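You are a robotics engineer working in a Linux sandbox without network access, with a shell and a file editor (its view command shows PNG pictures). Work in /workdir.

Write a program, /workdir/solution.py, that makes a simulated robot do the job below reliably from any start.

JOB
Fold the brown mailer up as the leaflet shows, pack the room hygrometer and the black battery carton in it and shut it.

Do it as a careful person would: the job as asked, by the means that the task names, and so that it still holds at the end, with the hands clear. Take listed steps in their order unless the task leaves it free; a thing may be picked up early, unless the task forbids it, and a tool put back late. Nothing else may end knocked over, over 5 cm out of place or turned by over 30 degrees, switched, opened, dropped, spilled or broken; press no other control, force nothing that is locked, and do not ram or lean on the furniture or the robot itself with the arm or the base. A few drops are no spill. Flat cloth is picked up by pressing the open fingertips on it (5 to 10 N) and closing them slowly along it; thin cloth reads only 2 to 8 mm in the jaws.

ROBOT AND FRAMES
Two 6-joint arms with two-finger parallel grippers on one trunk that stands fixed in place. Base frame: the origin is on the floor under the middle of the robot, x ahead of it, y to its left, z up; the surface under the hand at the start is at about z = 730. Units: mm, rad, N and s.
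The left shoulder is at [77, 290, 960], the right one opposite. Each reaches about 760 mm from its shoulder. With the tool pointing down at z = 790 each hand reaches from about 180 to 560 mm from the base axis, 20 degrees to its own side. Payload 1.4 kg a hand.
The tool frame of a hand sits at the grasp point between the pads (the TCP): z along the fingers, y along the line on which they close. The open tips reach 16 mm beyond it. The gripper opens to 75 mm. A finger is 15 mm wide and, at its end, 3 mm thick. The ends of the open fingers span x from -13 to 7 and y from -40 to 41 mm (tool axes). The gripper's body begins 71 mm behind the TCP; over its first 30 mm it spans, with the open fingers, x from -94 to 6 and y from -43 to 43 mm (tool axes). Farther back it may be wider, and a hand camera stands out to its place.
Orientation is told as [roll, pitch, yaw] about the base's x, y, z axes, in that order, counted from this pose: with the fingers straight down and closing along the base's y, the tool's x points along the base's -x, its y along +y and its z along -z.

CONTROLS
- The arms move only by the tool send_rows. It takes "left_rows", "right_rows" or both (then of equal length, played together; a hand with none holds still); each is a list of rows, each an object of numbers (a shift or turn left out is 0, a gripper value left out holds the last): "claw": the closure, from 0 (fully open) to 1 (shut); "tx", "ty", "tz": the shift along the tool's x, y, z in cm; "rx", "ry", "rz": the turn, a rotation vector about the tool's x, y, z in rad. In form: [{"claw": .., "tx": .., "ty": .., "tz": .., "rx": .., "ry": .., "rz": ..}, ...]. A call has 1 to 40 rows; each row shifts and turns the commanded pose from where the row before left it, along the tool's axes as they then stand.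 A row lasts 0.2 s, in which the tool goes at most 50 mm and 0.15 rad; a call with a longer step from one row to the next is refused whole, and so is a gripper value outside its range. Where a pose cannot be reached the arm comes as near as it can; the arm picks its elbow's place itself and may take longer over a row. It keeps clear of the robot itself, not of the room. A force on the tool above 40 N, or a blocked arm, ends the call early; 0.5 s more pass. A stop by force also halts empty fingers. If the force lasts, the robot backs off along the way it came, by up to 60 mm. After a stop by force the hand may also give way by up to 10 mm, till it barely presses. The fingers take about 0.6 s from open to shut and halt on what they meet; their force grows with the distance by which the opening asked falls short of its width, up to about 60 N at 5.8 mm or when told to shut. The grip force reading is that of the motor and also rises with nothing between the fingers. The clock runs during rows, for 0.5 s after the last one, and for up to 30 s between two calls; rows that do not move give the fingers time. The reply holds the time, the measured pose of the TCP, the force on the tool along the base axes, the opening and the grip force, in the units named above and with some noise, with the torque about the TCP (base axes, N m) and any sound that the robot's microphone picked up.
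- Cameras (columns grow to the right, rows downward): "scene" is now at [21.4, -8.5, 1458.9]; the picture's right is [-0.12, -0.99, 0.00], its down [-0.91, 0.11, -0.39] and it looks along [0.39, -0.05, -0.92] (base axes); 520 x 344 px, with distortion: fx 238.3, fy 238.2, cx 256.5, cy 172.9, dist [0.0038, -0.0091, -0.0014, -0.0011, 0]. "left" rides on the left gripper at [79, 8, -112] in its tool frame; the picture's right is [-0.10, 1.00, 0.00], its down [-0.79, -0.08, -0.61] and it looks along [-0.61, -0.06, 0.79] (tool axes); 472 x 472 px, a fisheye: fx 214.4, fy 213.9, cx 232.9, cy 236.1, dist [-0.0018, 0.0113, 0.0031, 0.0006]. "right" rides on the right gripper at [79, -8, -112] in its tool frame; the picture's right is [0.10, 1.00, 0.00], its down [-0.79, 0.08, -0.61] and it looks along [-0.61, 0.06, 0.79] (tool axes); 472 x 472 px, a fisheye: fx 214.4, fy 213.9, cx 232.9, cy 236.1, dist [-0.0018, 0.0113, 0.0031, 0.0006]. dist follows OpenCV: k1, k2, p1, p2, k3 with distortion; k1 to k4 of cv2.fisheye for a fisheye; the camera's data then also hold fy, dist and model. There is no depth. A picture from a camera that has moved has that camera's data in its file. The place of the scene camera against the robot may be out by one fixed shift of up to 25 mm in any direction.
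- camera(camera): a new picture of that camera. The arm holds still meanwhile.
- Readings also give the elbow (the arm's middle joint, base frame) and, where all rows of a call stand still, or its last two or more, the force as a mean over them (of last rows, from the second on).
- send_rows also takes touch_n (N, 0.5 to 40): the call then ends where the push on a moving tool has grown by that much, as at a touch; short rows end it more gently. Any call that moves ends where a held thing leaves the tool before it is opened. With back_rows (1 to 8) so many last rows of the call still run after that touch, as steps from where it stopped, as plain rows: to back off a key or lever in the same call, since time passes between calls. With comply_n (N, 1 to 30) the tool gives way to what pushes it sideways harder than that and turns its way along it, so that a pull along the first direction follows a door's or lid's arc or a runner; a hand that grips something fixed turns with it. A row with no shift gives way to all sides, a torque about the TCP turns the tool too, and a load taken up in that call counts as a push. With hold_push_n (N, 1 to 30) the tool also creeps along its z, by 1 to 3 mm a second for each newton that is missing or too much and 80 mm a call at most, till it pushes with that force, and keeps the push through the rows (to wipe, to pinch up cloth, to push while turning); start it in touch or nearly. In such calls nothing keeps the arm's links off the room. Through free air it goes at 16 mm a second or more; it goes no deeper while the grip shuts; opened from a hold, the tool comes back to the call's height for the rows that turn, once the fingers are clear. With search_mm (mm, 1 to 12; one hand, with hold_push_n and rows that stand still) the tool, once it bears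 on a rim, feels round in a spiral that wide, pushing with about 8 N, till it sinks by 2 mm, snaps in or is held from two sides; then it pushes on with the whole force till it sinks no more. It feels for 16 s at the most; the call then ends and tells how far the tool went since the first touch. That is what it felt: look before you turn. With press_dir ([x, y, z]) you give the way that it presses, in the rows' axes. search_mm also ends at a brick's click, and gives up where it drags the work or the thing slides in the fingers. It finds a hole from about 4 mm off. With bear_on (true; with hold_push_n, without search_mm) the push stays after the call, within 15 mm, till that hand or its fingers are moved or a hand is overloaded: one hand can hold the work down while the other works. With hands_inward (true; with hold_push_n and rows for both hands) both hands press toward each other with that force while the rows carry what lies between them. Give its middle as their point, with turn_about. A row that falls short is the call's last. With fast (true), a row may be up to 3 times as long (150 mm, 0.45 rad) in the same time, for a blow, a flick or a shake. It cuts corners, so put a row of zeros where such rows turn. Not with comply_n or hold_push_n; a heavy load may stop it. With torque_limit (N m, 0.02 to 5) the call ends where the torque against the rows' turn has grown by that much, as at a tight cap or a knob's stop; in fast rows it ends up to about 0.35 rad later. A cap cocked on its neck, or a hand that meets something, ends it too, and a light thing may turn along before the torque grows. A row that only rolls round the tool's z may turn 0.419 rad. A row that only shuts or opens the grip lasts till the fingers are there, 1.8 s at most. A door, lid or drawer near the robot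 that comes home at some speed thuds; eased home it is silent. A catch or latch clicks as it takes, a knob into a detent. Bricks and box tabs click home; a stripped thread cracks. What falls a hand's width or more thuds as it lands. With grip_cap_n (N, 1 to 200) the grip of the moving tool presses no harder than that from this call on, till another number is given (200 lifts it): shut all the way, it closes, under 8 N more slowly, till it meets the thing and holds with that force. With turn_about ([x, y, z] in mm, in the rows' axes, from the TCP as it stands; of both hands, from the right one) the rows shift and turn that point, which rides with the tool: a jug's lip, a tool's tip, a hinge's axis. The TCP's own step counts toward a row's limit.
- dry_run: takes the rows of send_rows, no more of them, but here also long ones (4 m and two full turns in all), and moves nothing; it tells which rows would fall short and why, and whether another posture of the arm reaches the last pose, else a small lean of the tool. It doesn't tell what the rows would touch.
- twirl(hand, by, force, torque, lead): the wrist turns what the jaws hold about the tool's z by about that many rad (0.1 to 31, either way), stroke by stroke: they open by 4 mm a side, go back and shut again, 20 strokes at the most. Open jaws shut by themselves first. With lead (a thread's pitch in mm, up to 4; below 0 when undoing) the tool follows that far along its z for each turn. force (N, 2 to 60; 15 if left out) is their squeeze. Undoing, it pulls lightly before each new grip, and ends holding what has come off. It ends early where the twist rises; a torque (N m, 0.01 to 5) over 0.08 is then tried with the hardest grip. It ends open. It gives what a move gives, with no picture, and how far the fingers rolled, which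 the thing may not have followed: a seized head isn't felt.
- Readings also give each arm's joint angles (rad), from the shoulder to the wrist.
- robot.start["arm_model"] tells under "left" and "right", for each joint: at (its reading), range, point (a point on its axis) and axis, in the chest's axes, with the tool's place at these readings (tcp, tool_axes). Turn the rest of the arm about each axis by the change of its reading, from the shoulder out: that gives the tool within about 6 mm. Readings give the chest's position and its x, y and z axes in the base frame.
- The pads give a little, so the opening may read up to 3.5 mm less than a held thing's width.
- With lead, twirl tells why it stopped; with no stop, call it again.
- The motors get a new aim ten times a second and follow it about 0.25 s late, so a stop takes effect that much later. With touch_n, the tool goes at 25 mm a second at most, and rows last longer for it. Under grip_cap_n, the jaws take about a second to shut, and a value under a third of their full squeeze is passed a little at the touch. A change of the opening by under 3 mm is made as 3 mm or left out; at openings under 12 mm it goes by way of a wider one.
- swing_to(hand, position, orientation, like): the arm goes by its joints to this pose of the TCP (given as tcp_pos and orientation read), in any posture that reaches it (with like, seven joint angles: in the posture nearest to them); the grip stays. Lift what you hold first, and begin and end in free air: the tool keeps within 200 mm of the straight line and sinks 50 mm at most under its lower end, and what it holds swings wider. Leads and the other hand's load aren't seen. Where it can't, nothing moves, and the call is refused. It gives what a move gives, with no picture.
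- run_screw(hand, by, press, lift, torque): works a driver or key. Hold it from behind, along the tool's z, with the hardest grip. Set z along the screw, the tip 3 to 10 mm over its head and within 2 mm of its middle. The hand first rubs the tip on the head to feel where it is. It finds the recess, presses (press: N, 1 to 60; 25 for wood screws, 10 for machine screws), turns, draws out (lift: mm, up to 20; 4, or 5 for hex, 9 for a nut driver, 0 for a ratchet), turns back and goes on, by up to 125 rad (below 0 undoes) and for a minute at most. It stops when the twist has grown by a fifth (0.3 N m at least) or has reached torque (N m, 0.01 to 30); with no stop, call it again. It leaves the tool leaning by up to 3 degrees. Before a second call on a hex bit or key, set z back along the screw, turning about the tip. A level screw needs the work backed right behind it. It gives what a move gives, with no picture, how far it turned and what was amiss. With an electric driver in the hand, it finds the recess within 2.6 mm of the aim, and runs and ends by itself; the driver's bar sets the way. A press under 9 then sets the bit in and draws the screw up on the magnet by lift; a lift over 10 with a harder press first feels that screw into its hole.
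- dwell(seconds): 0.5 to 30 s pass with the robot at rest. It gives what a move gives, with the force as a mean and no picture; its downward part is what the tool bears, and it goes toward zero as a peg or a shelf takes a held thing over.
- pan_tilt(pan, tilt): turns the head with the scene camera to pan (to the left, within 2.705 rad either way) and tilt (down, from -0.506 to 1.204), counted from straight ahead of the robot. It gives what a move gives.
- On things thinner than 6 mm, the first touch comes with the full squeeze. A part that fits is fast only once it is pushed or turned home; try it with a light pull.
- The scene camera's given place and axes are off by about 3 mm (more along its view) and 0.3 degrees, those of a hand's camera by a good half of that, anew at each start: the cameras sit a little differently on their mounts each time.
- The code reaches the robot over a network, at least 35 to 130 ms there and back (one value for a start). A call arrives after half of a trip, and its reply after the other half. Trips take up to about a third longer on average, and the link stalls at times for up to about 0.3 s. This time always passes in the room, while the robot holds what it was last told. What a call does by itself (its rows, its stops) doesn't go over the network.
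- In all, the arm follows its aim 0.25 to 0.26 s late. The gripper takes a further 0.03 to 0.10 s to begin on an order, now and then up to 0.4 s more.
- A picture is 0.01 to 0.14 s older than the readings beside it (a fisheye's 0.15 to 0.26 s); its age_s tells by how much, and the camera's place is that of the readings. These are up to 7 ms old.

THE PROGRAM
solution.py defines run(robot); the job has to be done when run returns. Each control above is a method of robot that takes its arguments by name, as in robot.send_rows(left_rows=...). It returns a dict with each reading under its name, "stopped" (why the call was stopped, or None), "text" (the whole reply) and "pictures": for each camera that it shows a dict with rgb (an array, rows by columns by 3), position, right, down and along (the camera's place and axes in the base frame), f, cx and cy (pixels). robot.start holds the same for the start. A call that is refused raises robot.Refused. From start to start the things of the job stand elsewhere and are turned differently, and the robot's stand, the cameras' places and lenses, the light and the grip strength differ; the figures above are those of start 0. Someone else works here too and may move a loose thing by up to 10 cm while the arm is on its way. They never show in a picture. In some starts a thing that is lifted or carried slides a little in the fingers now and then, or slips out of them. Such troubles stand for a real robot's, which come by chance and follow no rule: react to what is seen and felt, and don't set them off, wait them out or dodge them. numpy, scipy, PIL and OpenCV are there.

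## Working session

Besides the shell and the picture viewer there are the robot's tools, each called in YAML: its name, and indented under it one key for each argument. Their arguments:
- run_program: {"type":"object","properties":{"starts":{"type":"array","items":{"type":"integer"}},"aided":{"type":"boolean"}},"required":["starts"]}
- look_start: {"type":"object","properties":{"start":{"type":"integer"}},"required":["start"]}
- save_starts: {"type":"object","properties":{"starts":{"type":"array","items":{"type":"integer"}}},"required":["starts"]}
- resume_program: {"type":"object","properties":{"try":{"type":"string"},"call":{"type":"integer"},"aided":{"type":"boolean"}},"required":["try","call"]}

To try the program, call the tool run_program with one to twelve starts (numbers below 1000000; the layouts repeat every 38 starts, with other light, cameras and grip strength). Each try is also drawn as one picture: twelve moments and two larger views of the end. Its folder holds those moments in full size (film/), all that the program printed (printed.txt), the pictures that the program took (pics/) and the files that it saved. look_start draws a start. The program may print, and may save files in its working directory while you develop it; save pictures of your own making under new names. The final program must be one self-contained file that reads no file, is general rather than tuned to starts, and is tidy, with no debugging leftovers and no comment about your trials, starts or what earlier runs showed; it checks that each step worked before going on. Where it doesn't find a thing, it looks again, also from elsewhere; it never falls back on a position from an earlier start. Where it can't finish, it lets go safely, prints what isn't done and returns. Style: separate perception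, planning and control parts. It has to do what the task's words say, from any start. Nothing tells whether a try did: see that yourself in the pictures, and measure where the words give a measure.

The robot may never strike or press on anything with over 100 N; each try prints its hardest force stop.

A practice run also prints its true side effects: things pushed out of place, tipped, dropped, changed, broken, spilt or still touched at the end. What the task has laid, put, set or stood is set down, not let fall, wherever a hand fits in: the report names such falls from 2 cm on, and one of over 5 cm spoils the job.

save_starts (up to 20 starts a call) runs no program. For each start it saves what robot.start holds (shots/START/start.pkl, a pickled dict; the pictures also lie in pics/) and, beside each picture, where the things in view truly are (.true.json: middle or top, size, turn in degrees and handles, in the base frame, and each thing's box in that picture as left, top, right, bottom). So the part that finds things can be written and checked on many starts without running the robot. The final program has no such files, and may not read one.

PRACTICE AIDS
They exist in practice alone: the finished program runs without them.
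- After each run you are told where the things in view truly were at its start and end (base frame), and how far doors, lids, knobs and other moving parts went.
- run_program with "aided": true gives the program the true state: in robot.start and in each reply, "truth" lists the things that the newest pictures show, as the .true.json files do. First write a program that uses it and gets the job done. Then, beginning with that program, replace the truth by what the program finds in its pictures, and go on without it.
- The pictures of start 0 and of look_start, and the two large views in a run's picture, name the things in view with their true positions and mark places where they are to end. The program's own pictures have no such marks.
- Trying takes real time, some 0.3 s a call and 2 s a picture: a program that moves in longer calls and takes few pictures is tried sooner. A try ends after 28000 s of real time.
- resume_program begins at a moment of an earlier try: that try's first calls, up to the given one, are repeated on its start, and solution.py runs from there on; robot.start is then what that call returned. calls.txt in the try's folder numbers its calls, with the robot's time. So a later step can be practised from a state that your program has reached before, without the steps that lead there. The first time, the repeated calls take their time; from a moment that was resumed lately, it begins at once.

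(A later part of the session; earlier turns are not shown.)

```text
truly, at the start (base frame, mm): brown mailer middle [273.0, 132.0, 731.0], turned -64.0 degrees; room hygrometer middle [280.0, 402.0, 740.0], turned -145.0 degrees; brown mailer inside top [276.0, 134.0, 733.0], turned -64.0 degrees; black battery carton middle [270.0, -261.0, 738.0], turned -8.0 degrees; brown mailer right front ear middle [246.0, -32.0, 731.0], turned to -0.0 degrees (shut 90.0, open 0.0); brown mailer right outer wall middle [335.0, 7.0, 731.0], turned to 0.0 degrees (shut 90.0, open 0.0); brown mailer right wall top middle [351.0, -24.0, 731.0], turned to 0.0 degrees (shut 90.0, open 0.0); brown mailer right inner wall middle [366.0, -55.0, 731.0], turned to 0.0 degrees (shut 90.0, open 0.0); brown mailer front wall middle [185.0, 88.0, 731.0], turned to 0.0 degrees (shut 90.0, open 0.0); brown mailer right back ear middle [419.0, 55.0, 731.0], turned to 0.0 degrees (shut 90.0, open 0.0); brown mailer left back ear middle [299.0, 296.0, 731.0], turned to 0.0 degrees (shut 90.0, open 0.0); brown mailer left outer wall middle [210.0, 257.0, 731.0], turned to 0.0 degrees (shut 90.0, open 0.0); brown mailer left wall top middle [195.0, 289.0, 731.0], turned to 0.0 degrees (shut 90.0, open 0.0); brown mailer back wall middle [360.0, 176.0, 731.0], turned to -0.0 degrees (shut 90.0, open 0.0); brown mailer left lid wing middle [394.0, 327.0, 731.0], turned to 0.0 degrees (shut 90.0, open 0.0); brown mailer left inner wall middle [179.0, 319.0, 731.0], turned to 0.0 degrees (shut 90.0, open 0.0)
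truly, at the end (base frame, mm): black battery carton middle [386.0, -31.0, 741.0], turned -1.0 degrees; blue plug middle [374.0, -400.0, 736.0], turned 0.0 degrees; shield roof middle [395.0, 548.0, 738.0], turned -90.0 degrees; red plug middle [413.0, -428.0, 736.0], turned 0.0 degrees; yellow plug middle [452.0, -400.0, 736.0], turned 0.0 degrees; thumb nut middle [468.0, 520.0, 737.0], turned -90.0 degrees; thumb nut middle [468.0, 580.0, 737.0], turned -90.0 degrees; spacer middle [428.0, 650.0, 743.0], turned -90.0 degrees; green plug middle [491.0, -430.0, 735.0], turned 0.0 degrees; right peg strip middle [450.0, 650.0, 736.0], turned -90.0 degrees; spacer middle [472.0, 650.0, 743.0], turned -90.0 degrees; solar cell middle [528.0, 550.0, 735.0], turned -90.0 degrees; spacer middle [516.0, 650.0, 743.0], turned -90.0 degrees; shield base middle [415.0, 760.0, 787.0], turned -90.0 degrees; bronze filter cap middle [520.0, 698.0, 740.0], turned -90.0 degrees; brown mailer left wall top middle [397.0, 123.0, 795.0], turned to 82.5 degrees (shut 90.0, open 0.0)
truly, parts that move: brown mailer right front ear turns from 90 (shut) to 0 (open) degrees: -0 at the start, -8.1 to 167.8 on the way, 89.6 at the end; brown mailer right outer wall turns from 90 (shut) to 0 (open) degrees: 0 at the start, 0 to 90.4 on the way, 89.6 at the end; brown mailer right wall top turns from 90 (shut) to 0 (open) degrees: 0 at the start, 0 to 99.1 on the way, 80.5 at the end; brown mailer right inner wall turns from 90 (shut) to 0 (open) degrees: 0 at the start, 0 to 106.9 on the way, 98.7 at the end; brown mailer front wall turns from 90 (shut) to 0 (open) degrees: 0 at the start, 0 to 147.2 on the way, 89.3 at the end; brown mailer right back ear turns from 90 (shut) to 0 (open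) degrees: 0 at the start, -0.1 to 172 on the way, 89.6 at the end; brown mailer left back ear turns from 90 (shut) to 0 (open) degrees: 0 at the start, 0 to 172 on the way, 89.6 at the end; brown mailer left outer wall turns from 90 (shut) to 0 (open) degrees: 0 at the start, 0 to 90.4 on the way, 89.6 at the end
The mailer is folded, packed and shut.

start 6040: the program ran to its end; ended at 736 s after 395 calls; force stops 0; side effects: none; picture: runs/141_start6040/film.png
truly, at the start (base frame, mm): brown mailer middle [454.0, 24.0, 731.0], turned -136.0 degrees; room hygrometer middle [491.0, 297.0, 740.0], turned -106.0 degrees; brown mailer inside top [457.0, 21.0, 733.0], turned -136.0 degrees; black battery carton middle [458.0, -345.0, 738.0], turned 143.0 degrees; brown mailer right wall top middle [328.0, -97.0, 731.0], turned to 0.0 degrees (shut 90.0, open 0.0); brown mailer right back ear middle [424.0, -139.0, 731.0], turned to 0.0 degrees (shut 90.0, open 0.0); brown mailer right inner wall middle [304.0, -121.0, 731.0], turned to 0.0 degrees (shut 90.0, open 0.0); brown mailer right outer wall middle [353.0, -73.0, 731.0], turned to 0.0 degrees (shut 90.0, open 0.0); brown mailer right lid wing middle [503.0, -201.0, 731.0], turned to 0.0 degrees (shut 90.0, open 0.0); brown mailer right front ear middle [290.0, 0.0, 731.0], turned to -0.0 degrees (shut 90.0, open 0.0); brown mailer back wall middle [522.0, -46.0, 731.0], turned to -0.0 degrees (shut 90.0, open 0.0); brown mailer lid middle [589.0, -116.0, 731.0], turned to 0.0 degrees (shut 90.0, open 0.0); brown mailer front wall middle [386.0, 95.0, 731.0], turned to 0.0 degrees (shut 90.0, open 0.0); brown mailer tuck flap middle [654.0, -182.0, 731.0], turned to -0.0 degrees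 (shut 90.0, open 0.0); shield roof middle [545.0, 448.0, 738.0], turned -90.0 degrees; spacer middle [534.0, 550.0, 743.0], turned -90.0 degrees
truly, at the end (base frame, mm): brown mailer middle [402.0, -27.0, 731.0], turned -92.0 degrees; room hygrometer middle [395.0, 10.0, 743.0], turned 179.0 degrees; black battery carton middle [391.0, -71.0, 741.0], turned 178.0 degrees; blue plug middle [524.0, -500.0, 736.0], turned 0.0 degrees; spacer middle [534.0, 550.0, 743.0], turned -90.0 degrees; shield roof middle [545.0, 448.0, 738.0], turned -90.0 degrees; red plug middle [563.0, -528.0, 736.0], turned 0.0 degrees; spacer middle [578.0, 550.0, 743.0], turned -90.0 degrees; yellow plug middle [602.0, -500.0, 736.0], turned 0.0 degrees; brown mailer right wall top middle [398.0, -132.0, 795.0], turned to 80.8 degrees (shut 90.0, open 0.0); right peg strip middle [600.0, 550.0, 736.0], turned -90.0 degrees; shield base middle [565.0, 660.0, 787.0], turned -90.0 degrees; thumb nut middle [618.0, 480.0, 737.0], turned -90.0 degrees; brown mailer right outer wall middle [398.0, -135.0, 763.0], turned to 89.6 degrees (shut 90.0, open 0.0); thumb nut middle [618.0, 420.0, 737.0], turned -90.0 degrees; spacer middle [622.0, 550.0, 743.0], turned -90.0 degrees
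truly, parts that move: brown mailer right wall top turns from 90 (shut) to 0 (open) degrees: 0 at the start, 0 to 99.6 on the way, 80.8 at the end; brown mailer right back ear turns from 90 (shut) to 0 (open) degrees: 0 at the start, 0 to 172 on the way, 89.6 at the end; brown mailer right inner wall turns from 90 (shut) to 0 (open) degrees: 0 at the start, 0 to 109.6 on the way, 98.4 at the end; brown mailer right outer wall turns from 90 (shut) to 0 (open) degrees: 0 at the start, 0 to 90.4 on the way, 89.6 at the end; brown mailer right lid wing turns from 90 (shut) to 0 (open) degrees: 0 at the start, 0 to 172 on the way, 94.6 at the end; brown mailer right front ear turns from 90 (shut) to 0 (open) degrees: -0 at the start, -14.7 to 172 on the way, 89.6 at the end; brown mailer back wall turns from 90 (shut) to 0 (open) degrees: -0 at the start, -0 to 91.2 on the way, 91.2 at the end; brown mailer lid turns from 90 (shut) to 0 (open) degrees: 0 at the start, -1.3 to 90.8 on the way, 90.8 at the end
The mailer is folded, packed and shut.

start 6011: the program ran to its end; ended at 740 s after 384 calls; force stops 0; side effects: none; picture: runs/141_start6011/film.png
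truly, at the start (base frame, mm): brown mailer middle [352.0, 66.0, 731.0], turned -104.0 degrees; room hygrometer middle [322.0, 367.0, 740.0], turned -81.0 degrees; brown mailer inside top [356.0, 65.0, 733.0], turned -104.0 degrees; black battery carton middle [330.0, -233.0, 738.0], turned -102.0 degrees; brown mailer right front ear middle [226.0, -41.0, 731.0], turned to -0.0 degrees (shut 90.0, open 0.0); brown mailer left outer wall middle [386.0, 202.0, 731.0], turned to 0.0 degrees (shut 90.0, open 0.0); brown mailer right outer wall middle [318.0, -70.0, 731.0], turned to 0.0 degrees (shut 90.0, open 0.0); brown mailer left front ear middle [291.0, 220.0, 731.0], turned to -0.0 degrees (shut 90.0, open 0.0); brown mailer left wall top middle [395.0, 236.0, 731.0], turned to 0.0 degrees (shut 90.0, open 0.0); brown mailer right wall top middle [310.0, -104.0, 731.0], turned to 0.0 degrees (shut 90.0, open 0.0); brown mailer left inner wall middle [403.0, 269.0, 731.0], turned to 0.0 degrees (shut 90.0, open 0.0); brown mailer right inner wall middle [302.0, -137.0, 731.0], turned to 0.0 degrees (shut 90.0, open 0.0); brown mailer front wall middle [258.0, 90.0, 731.0], turned to 0.0 degrees (shut 90.0, open 0.0); brown mailer left back ear middle [479.0, 173.0, 731.0], turned to 0.0 degrees (shut 90.0, open 0.0); brown mailer right back ear middle [413.0, -88.0, 731.0], turned to 0.0 degrees (shut 90.0, open 0.0); brown mailer back wall middle [448.0, 42.0, 731.0], turned to -0.0 degrees (shut 90.0, open 0.0)
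truly, at the end (base frame, mm): brown mailer middle [362.0, 66.0, 731.0], turned -93.0 degrees; black battery carton middle [350.0, 20.0, 741.0], turned -3.0 degrees; blue plug middle [424.0, -400.0, 736.0], turned 0.0 degrees; shield roof middle [445.0, 548.0, 738.0], turned -90.0 degrees; red plug middle [463.0, -428.0, 736.0], turned 0.0 degrees; spacer middle [434.0, 650.0, 743.0], turned -90.0 degrees; yellow plug middle [502.0, -400.0, 736.0], turned 0.0 degrees; thumb nut middle [518.0, 520.0, 737.0], turned -90.0 degrees; spacer middle [478.0, 650.0, 743.0], turned -90.0 degrees; thumb nut middle [518.0, 580.0, 737.0], turned -90.0 degrees; brown mailer left wall top middle [367.0, 171.0, 795.0], turned to 82.2 degrees (shut 90.0, open 0.0); green plug middle [541.0, -430.0, 735.0], turned 0.0 degrees; brown mailer left front ear middle [330.0, 173.0, 762.0], turned to 89.6 degrees (shut 90.0, open 0.0); right peg strip middle [500.0, 650.0, 736.0], turned -90.0 degrees; brown mailer left outer wall middle [367.0, 175.0, 763.0], turned to 89.6 degrees (shut 90.0, open 0.0); spacer middle [522.0, 650.0, 743.0], turned -90.0 degrees
truly, parts that move: brown mailer right front ear turns from 90 (shut) to 0 (open) degrees: -0 at the start, -26.5 to 172 on the way, 89.6 at the end; brown mailer left outer wall turns from 90 (shut) to 0 (open) degrees: 0 at the start, -1.3 to 90.4 on the way, 89.6 at the end; brown mailer right outer wall turns from 90 (shut) to 0 (open) degrees: 0 at the start, -0.2 to 90.4 on the way, 89.6 at the end; brown mailer left front ear turns from 90 (shut) to 0 (open) degrees: -0 at the start, -26.5 to 172 on the way, 89.6 at the end; brown mailer left wall top turns from 90 (shut) to 0 (open) degrees: 0 at the start, -0.5 to 99 on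 the way, 82.2 at the end; brown mailer right wall top turns from 90 (shut) to 0 (open) degrees: 0 at the start, 0 to 99.6 on the way, 80.5 at the end; brown mailer left inner wall turns from 90 (shut) to 0 (open) degrees: 0 at the start, -0.1 to 104 on the way, 97 at the end; brown mailer right inner wall turns from 90 (shut) to 0 (open) degrees: 0 at the start, 0 to 105.2 on the way, 98.7 at the end
The mailer is folded, packed and shut.

start 6019: the program ran to its end; ended at 694 s after 364 calls; force stops 0; side effects: none; picture: runs/141_start6019/film.png
truly, at the start (base frame, mm): brown mailer middle [338.0, 69.0, 731.0], turned -101.0 degrees; room hygrometer middle [265.0, 370.0, 740.0], turned 85.0 degrees; brown mailer inside top [342.0, 68.0, 733.0], turned -101.0 degrees; black battery carton middle [359.0, -254.0, 738.0], turned -44.0 degrees; brown mailer left outer wall middle [364.0, 207.0, 731.0], turned to 0.0 degrees (shut 90.0, open 0.0); brown mailer left wall top middle [371.0, 241.0, 731.0], turned to 0.0 degrees (shut 90.0, open 0.0); brown mailer left front ear middle [268.0, 220.0, 731.0], turned to -0.0 degrees (shut 90.0, open 0.0); brown mailer left inner wall middle [377.0, 275.0, 731.0], turned to 0.0 degrees (shut 90.0, open 0.0); brown mailer left back ear middle [458.0, 184.0, 731.0], turned to 0.0 degrees (shut 90.0, open 0.0); brown mailer right front ear middle [218.0, -45.0, 731.0], turned to -0.0 degrees (shut 90.0, open 0.0); brown mailer right outer wall middle [312.0, -68.0, 731.0], turned to 0.0 degrees (shut 90.0, open 0.0); brown mailer right wall top middle [306.0, -103.0, 731.0], turned to 0.0 degrees (shut 90.0, open 0.0); brown mailer front wall middle [242.0, 87.0, 731.0], turned to 0.0 degrees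 (shut 90.0, open 0.0); brown mailer right inner wall middle [299.0, -136.0, 731.0], turned to 0.0 degrees (shut 90.0, open 0.0); brown mailer back wall middle [435.0, 51.0, 731.0], turned to -0.0 degrees (shut 90.0, open 0.0); brown mailer right back ear middle [408.0, -81.0, 731.0], turned to 0.0 degrees (shut 90.0, open 0.0)
truly, at the end (base frame, mm): brown mailer middle [383.0, 26.0, 731.0], turned -92.0 degrees; black battery carton middle [370.0, -24.0, 741.0], turned -3.0 degrees; blue plug middle [374.0, -400.0, 736.0], turned 0.0 degrees; shield roof middle [395.0, 548.0, 738.0], turned -90.0 degrees; red plug middle [413.0, -428.0, 736.0], turned 0.0 degrees; yellow plug middle [452.0, -400.0, 736.0], turned 0.0 degrees; thumb nut middle [468.0, 520.0, 737.0], turned -90.0 degrees; thumb nut middle [468.0, 580.0, 737.0], turned -90.0 degrees; green plug middle [491.0, -430.0, 735.0], turned 0.0 degrees; right peg strip middle [450.0, 650.0, 736.0], turned -90.0 degrees; spacer middle [472.0, 650.0, 743.0], turned -90.0 degrees; solar cell middle [528.0, 550.0, 735.0], turned -90.0 degrees; spacer middle [516.0, 650.0, 743.0], turned -90.0 degrees; shield base middle [415.0, 760.0, 787.0], turned -90.0 degrees; bronze filter cap middle [520.0, 698.0, 740.0], turned -90.0 degrees; brown mailer left wall top middle [387.0, 131.0, 795.0], turned to 81.7 degrees (shut 90.0, open 0.0)
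truly, parts that move: brown mailer left outer wall turns from 90 (shut) to 0 (open) degrees: 0 at the start, 0 to 90.4 on the way, 89.6 at the end; brown mailer left wall top turns from 90 (shut) to 0 (open) degrees: 0 at the start, 0 to 99.1 on the way, 81.7 at the end; brown mailer left front ear turns from 90 (shut) to 0 (open) degrees: -0 at the start, -31.2 to 171.9 on the way, 89.6 at the end; brown mailer left inner wall turns from 90 (shut) to 0 (open) degrees: 0 at the start, 0 to 110.6 on the way, 97.6 at the end; brown mailer left back ear turns from 90 (shut) to 0 (open) degrees: 0 at the start, 0 to 172 on the way, 89.6 at the end; brown mailer right front ear turns from 90 (shut) to 0 (open) degrees: -0 at the start, -18.8 to 172 on the way, 89.6 at the end; brown mailer right outer wall turns from 90 (shut) to 0 (open) degrees: 0 at the start, 0 to 90.4 on the way, 89.6 at the end; brown mailer right wall top turns from 90 (shut) to 0 (open) degrees: 0 at the start, 0 to 99 on the way, 81.1 at the end
The mailer is folded, packed and shut.

start 6022: the program ran to its end; ended at 722 s after 357 calls; force stops 0; side effects: none; picture: runs/141_start6022/film.png
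truly, at the start (base frame, mm): brown mailer middle [357.0, 118.0, 731.0], turned -110.0 degrees; room hygrometer middle [358.0, 457.0, 740.0], turned -158.0 degrees; brown mailer inside top [361.0, 116.0, 733.0], turned -110.0 degrees; black battery carton middle [449.0, -224.0, 738.0], turned -90.0 degrees; blue plug middle [474.0, -350.0, 736.0], turned 0.0 degrees; red plug middle [513.0, -378.0, 736.0], turned 0.0 degrees; yellow plug middle [552.0, -350.0, 736.0], turned 0.0 degrees; brown mailer left front ear middle [313.0, 278.0, 731.0], turned to -0.0 degrees (shut 90.0, open 0.0); brown mailer left outer wall middle [406.0, 249.0, 731.0], turned to 0.0 degrees (shut 90.0, open 0.0); brown mailer left wall top middle [418.0, 282.0, 731.0], turned to 0.0 degrees (shut 90.0, open 0.0); green plug middle [591.0, -380.0, 735.0], turned 0.0 degrees; brown mailer left inner wall middle [430.0, 314.0, 731.0], turned to 0.0 degrees (shut 90.0, open 0.0); brown mailer front wall middle [266.0, 152.0, 731.0], turned to 0.0 degrees (shut 90.0, open 0.0); brown mailer left back ear middle [495.0, 210.0, 731.0], turned to 0.0 degrees (shut 90.0, open 0.0); brown mailer back wall middle [449.0, 83.0, 731.0], turned to -0.0 degrees (shut 90.0, open 0.0); brown mailer right front ear middle [220.0, 25.0, 731.0], turned to -0.0 degrees (shut 90.0, open 0.0)
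truly, at the end (base frame, mm): brown mailer middle [383.0, 69.0, 731.0], turned -91.0 degrees; black battery carton middle [373.0, 23.0, 741.0], turned 1.0 degrees; blue plug middle [474.0, -350.0, 736.0], turned 0.0 degrees; shield roof middle [495.0, 598.0, 738.0], turned -90.0 degrees; red plug middle [513.0, -378.0, 736.0], turned 0.0 degrees; brown mailer left wall top middle [385.0, 174.0, 795.0], turned to 83.1 degrees (shut 90.0, open 0.0); brown mailer left front ear middle [348.0, 175.0, 762.0], turned to 89.6 degrees (shut 90.0, open 0.0); spacer middle [484.0, 700.0, 743.0], turned -90.0 degrees; brown mailer left outer wall middle [385.0, 177.0, 763.0], turned to 89.6 degrees (shut 90.0, open 0.0); brown mailer left inner wall middle [385.0, 170.0, 764.0], turned to 96.2 degrees (shut 90.0, open 0.0); thumb nut middle [568.0, 570.0, 737.0], turned -90.0 degrees; brown mailer left lid wing middle [385.0, 166.0, 769.0], turned to 90.2 degrees (shut 90.0, open 0.0); yellow plug middle [552.0, -350.0, 736.0], turned 0.0 degrees; thumb nut middle [568.0, 630.0, 737.0], turned -90.0 degrees; spacer middle [528.0, 700.0, 743.0], turned -90.0 degrees; green plug middle [591.0, -380.0, 735.0], turned 0.0 degrees
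truly, parts that move: brown mailer left front ear turns from 90 (shut) to 0 (open) degrees: -0 at the start, -27.3 to 170.4 on the way, 89.6 at the end; brown mailer left outer wall turns from 90 (shut) to 0 (open) degrees: 0 at the start, 0 to 90.4 on the way, 89.6 at the end; brown mailer left wall top turns from 90 (shut) to 0 (open) degrees: 0 at the start, 0 to 98.9 on the way, 83.1 at the end; brown mailer left inner wall turns from 90 (shut) to 0 (open) degrees: 0 at the start, 0 to 100.4 on the way, 96.2 at the end; brown mailer front wall turns from 90 (shut) to 0 (open) degrees: 0 at the start, 0 to 148.2 on the way, 89.2 at the end; brown mailer left back ear turns from 90 (shut) to 0 (open) degrees: 0 at the start, 0 to 172 on the way, 89.6 at the end; brown mailer back wall turns from 90 (shut) to 0 (open) degrees: -0 at the start, -0 to 91.2 on the way, 91.1 at the end; brown mailer right front ear turns from 90 (shut) to 0 (open) degrees: -0 at the start, -14.9 to 171.6 on the way, 89.6 at the end
The mailer is folded, packed and shut.

start 6027: the program ran to its end; ended at 748 s after 374 calls; force stops 0; side effects: none; picture: runs/141_start6027/film.png
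truly, at the start (base frame, mm): brown mailer middle [355.0, -6.0, 731.0], turned -119.0 degrees; room hygrometer middle [314.0, 364.0, 740.0], turned 46.0 degrees; brown mailer inside top [358.0, -8.0, 733.0], turned -119.0 degrees; black battery carton middle [340.0, -296.0, 738.0], turned 10.0 degrees; brown mailer left front ear middle [334.0, 159.0, 731.0], turned to -0.0 degrees (shut 90.0, open 0.0); brown mailer right outer wall middle [287.0, -128.0, 731.0], turned to 0.0 degrees (shut 90.0, open 0.0); brown mailer left outer wall middle [422.0, 117.0, 731.0], turned to 0.0 degrees (shut 90.0, open 0.0); brown mailer left wall top middle [438.0, 148.0, 731.0], turned to 0.0 degrees (shut 90.0, open 0.0); brown mailer right wall top middle [271.0, -159.0, 731.0], turned to 0.0 degrees (shut 90.0, open 0.0); brown mailer left inner wall middle [455.0, 178.0, 731.0], turned to 0.0 degrees (shut 90.0, open 0.0); brown mailer right back ear middle [375.0, -170.0, 731.0], turned to 0.0 degrees (shut 90.0, open 0.0); brown mailer right front ear middle [205.0, -78.0, 731.0], turned to -0.0 degrees (shut 90.0, open 0.0); brown mailer right inner wall middle [254.0, -189.0, 731.0], turned to 0.0 degrees (shut 90.0, open 0.0); brown mailer back wall middle [441.0, -53.0, 731.0], turned to -0.0 degrees (shut 90.0, open 0.0); brown mailer front wall middle [269.0, 41.0, 731.0], turned to 0.0 degrees (shut 90.0, open 0.0); brown mailer left back ear middle [504.0, 66.0, 731.0], turned to 0.0 degrees (shut 90.0, open 0.0)
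truly, at the end (base frame, mm): brown mailer middle [392.0, 22.0, 731.0], turned -96.0 degrees; black battery carton middle [377.0, -24.0, 741.0], turned 173.0 degrees; blue plug middle [424.0, -450.0, 736.0], turned 0.0 degrees; shield roof middle [445.0, 498.0, 738.0], turned -90.0 degrees; red plug middle [463.0, -478.0, 736.0], turned 0.0 degrees; spacer middle [434.0, 600.0, 743.0], turned -90.0 degrees; yellow plug middle [502.0, -450.0, 736.0], turned 0.0 degrees; spacer middle [478.0, 600.0, 743.0], turned -90.0 degrees; thumb nut middle [518.0, 470.0, 737.0], turned -90.0 degrees; thumb nut middle [518.0, 530.0, 737.0], turned -90.0 degrees; right peg strip middle [500.0, 600.0, 736.0], turned -90.0 degrees; green plug middle [541.0, -480.0, 735.0], turned 0.0 degrees; spacer middle [522.0, 600.0, 743.0], turned -90.0 degrees; shield base middle [465.0, 710.0, 787.0], turned -90.0 degrees; solar cell middle [578.0, 500.0, 735.0], turned -90.0 degrees; spacer middle [566.0, 600.0, 743.0], turned -90.0 degrees
truly, parts that move: brown mailer left front ear turns from 90 (shut) to 0 (open) degrees: -0 at the start, -22.6 to 170.8 on the way, 89.6 at the end; brown mailer right outer wall turns from 90 (shut) to 0 (open) degrees: 0 at the start, -0.2 to 90.4 on the way, 89.6 at the end; brown mailer left outer wall turns from 90 (shut) to 0 (open) degrees: 0 at the start, -0.7 to 90.4 on the way, 89.6 at the end; brown mailer left wall top turns from 90 (shut) to 0 (open) degrees: 0 at the start, 0 to 98.8 on the way, 81.5 at the end; brown mailer right wall top turns from 90 (shut) to 0 (open) degrees: 0 at the start, 0 to 99.2 on the way, 80.4 at the end; brown mailer left inner wall turns from 90 (shut) to 0 (open) degrees: 0 at the start, 0 to 109.3 on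 the way, 97.7 at the end; brown mailer right back ear turns from 90 (shut) to 0 (open) degrees: 0 at the start, 0 to 172 on the way, 89.6 at the end; brown mailer right front ear turns from 90 (shut) to 0 (open) degrees: -0 at the start, -18.6 to 171.1 on the way, 89.6 at the end
The mailer is folded, packed and shut.
```

```bash
cd /workdir && grep -n -i -E "open\(|pickle|imwrite|savez|np\.save|truth|debug|TODO|trial|earlier run|start [0-9]|runs? showed" solution.py; grep -n "print(" solution.py; sed -n 1,60p solution.py
```

```text
683:    def shows_print(self, top, spot):
716:        return next((spot for spot in spots if self.shows_print(top, spot)), None)
"""Folds the brown mailer, packs the hygrometer and the battery carton in it and shuts it.

Lengths are in mm and fold angles in degrees. The box frame lies on the table under the middle of
the mailer's bottom: u to the right, v toward the lid, z up.
"""
import re
from contextlib import suppress

import cv2
import numpy as np
from scipy.ndimage import gaussian_filter1d, maximum_filter1d
from scipy.optimize import least_squares
from scipy.spatial.transform import Rotation

# ============================================================================================
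# Geometry: rotations, the arms, the mailer
# ============================================================================================

rad, deg, norm = np.radians, np.degrees, np.linalg.norm


def vec(*values):
    return np.array(values, float)


def turn(rotvec):
    return cv2.Rodrigues(np.array(rotvec, float))[0]


def rotvec_of(matrix):
    return Rotation.from_matrix(matrix).as_rotvec()


def about(axis, angle):
    """The rotation by an angle in degrees."""
    return turn(np.array(axis, float) * rad(angle))


def wrapped(angle, period=360):
    return (angle + period / 2) % period - period / 2


X, Y, UP = np.eye(3)
TABLE_Z = 730.0
SIDE = {"left": 1.0, "right": -1.0}
OTHER = {"left": "right", "right": "left"}
TOOL_DOWN = np.diag([-1.0, 1.0, -1.0])
TOOL_IN_WRIST = np.array([[0, 0, 1.0], [0, 1, 0], [-1, 0, 0]])
WRIST = vec(44, 0, 166.3)
JOINT_LOW = vec(-2.583, -1.536, 0.42, -1.536, 0.035, -2.059)
JOINT_HIGH = vec(3.019, 2.059, 3.054, 1.536, 3.107, 2.059)
JOINT_STIFFNESS = vec(78, 75, 75, 15, 13, 10)
UPPER_ARM, FOREARM, FOREARM_KINK = 264.0, np.hypot(244.9, 60), np.arctan2(60, 244.9)


def shoulder(hand):
    return vec(60, 300 * SIDE[hand], 960)


def chain(hand, q):
```

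```bash
cd /workdir && md5sum solution.py sol_140.py && cat dev/verify.py && python3 dev/verify.py 141 && ls -la /tmp/verify.png && grep -n "print" solution.py && for d in runs/141_start*; do echo "== $d"; cat $d/printed.txt; done
```

```text
89de9af945dabec7db795d7009753432  solution.py
89de9af945dabec7db795d7009753432  sol_140.py
"""per start: last scene picture the program took (packed, lid open), last hand picture (shut), film's end"""
import sys,glob,cv2,numpy as np
tiles=[]
for d in sorted(glob.glob(f'/workdir/runs/{int(sys.argv[1]):03d}_start*')):
    sc=cv2.imread(sorted(glob.glob(d+'/pics/*_scene.png'))[-1]);h,w=sc.shape[:2]
    a=cv2.resize(sc[int(h*.28):int(h*.66),int(w*.33):int(w*.63)],(216,180),interpolation=cv2.INTER_CUBIC)
    hd=cv2.imread(sorted(glob.glob(d+'/pics/*.png'))[-1]);b=cv2.resize(hd[20:380,60:420],(180,180),interpolation=cv2.INTER_AREA)
    im=cv2.imread(sorted(glob.glob(d+'/film/*.png'))[-1]);h,w=im.shape[:2]
    c=cv2.resize(im[int(h*.28):int(h*.66),int(w*.33):int(w*.63)],(216,180),interpolation=cv2.INTER_CUBIC)
    t=np.hstack([a,b,c]);cv2.putText(t,d.split('start')[1],(4,18),0,.6,(0,255,255),2);tiles.append(t)
if len(tiles)%2: tiles.append(tiles[0]*0)
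cv2.imwrite('/tmp/verify.png',np.vstack([np.hstack(tiles[i:i+2]) for i in range(0,len(tiles),2)]))
-rw-r--r-- 1 agent agent 1781564 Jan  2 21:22 /tmp/verify.png
658:    """A thing to pack: its size, its colour and the printed patch on its face, as top view layers."""
683:    def shows_print(self, top, spot):
716:        return next((spot for spot in spots if self.shows_print(top, spot)), None)
1003:    """What a step asks of the box's place: poses within easy reach, room around the footprint
1006:    def __init__(self, poses, footprint, pressed, room=20.0, skew=45):
1007:        self.poses, self.footprint, self.pressed, self.room = poses, footprint, np.array(pressed, float), room
1012:        room = max(table.room(placed(self.footprint, place)).min(), least_room)
1023:        least_room = 12 if self.footprint is BLANK else -np.inf
2355:    report = staticmethod(print)
== runs/141_start5049
Trouble in packing the hygrometer: the room hygrometer is not where it was
The mailer is folded, packed and shut.
== runs/141_start5050
The mailer is folded, packed and shut.
== runs/141_start5051
The mailer is folded, packed and shut.
== runs/141_start6008
The mailer is folded, packed and shut.
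== runs/141_start6011
The mailer is folded, packed and shut.
== runs/141_start6016
Trouble in packing the hygrometer: stopped in row 14 (left hand): the held thing left the tool; the commanded pose is now the measured one
The mailer is folded, packed and shut.
== runs/141_start6019
The mailer is folded, packed and shut.
== runs/141_start6022
The mailer is folded, packed and shut.
== runs/141_start6027
The mailer is folded, packed and shut.
== runs/141_start6030
The mailer is folded, packed and shut.
== runs/141_start6033
The mailer is folded, packed and shut.
== runs/141_start6040
The mailer is folded, packed and shut.
```

View /tmp/verify.png

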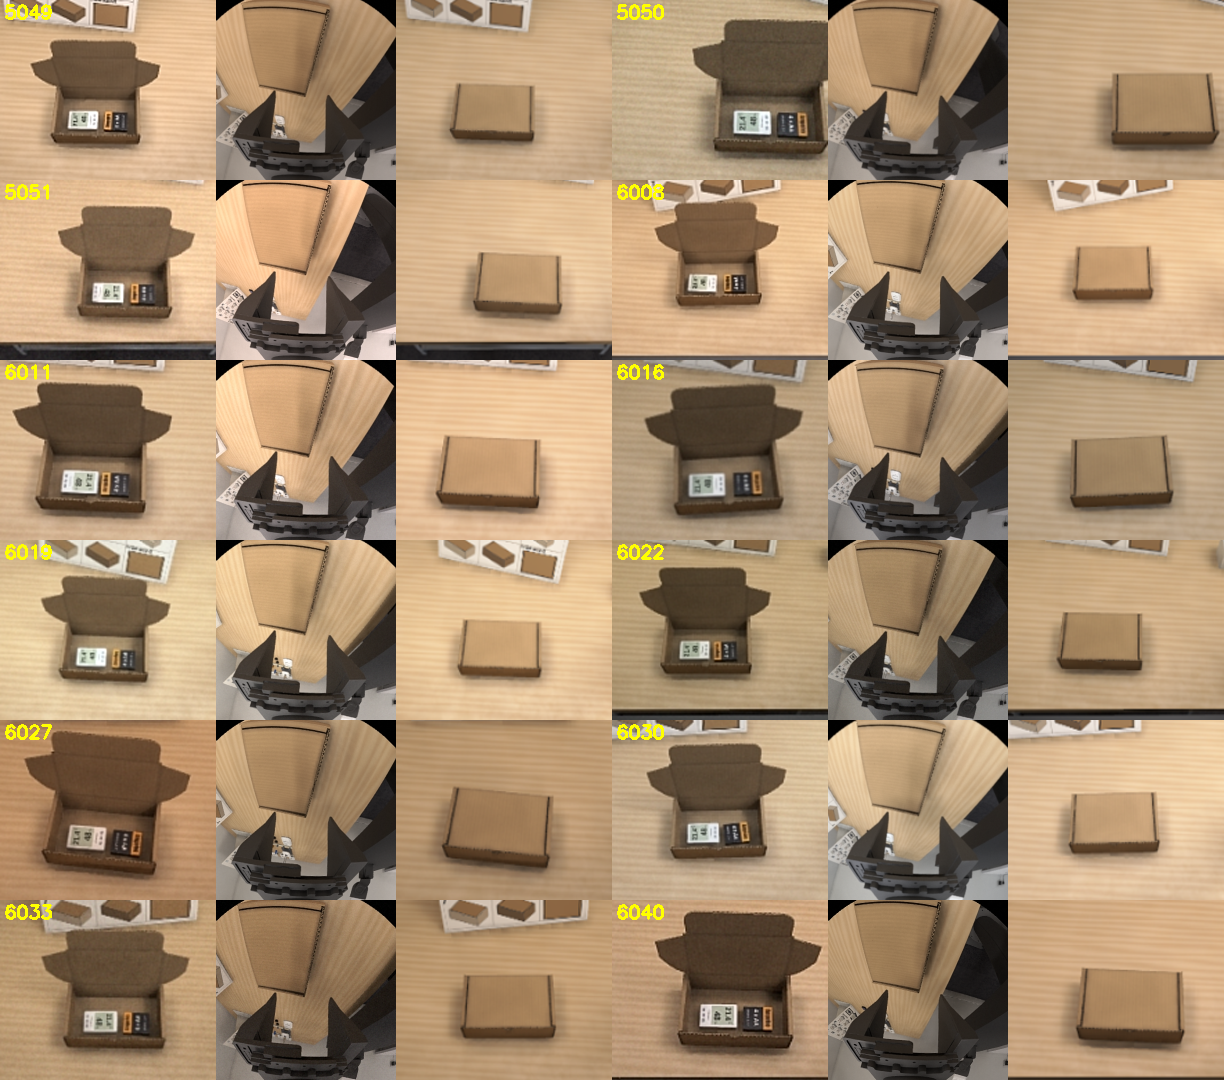

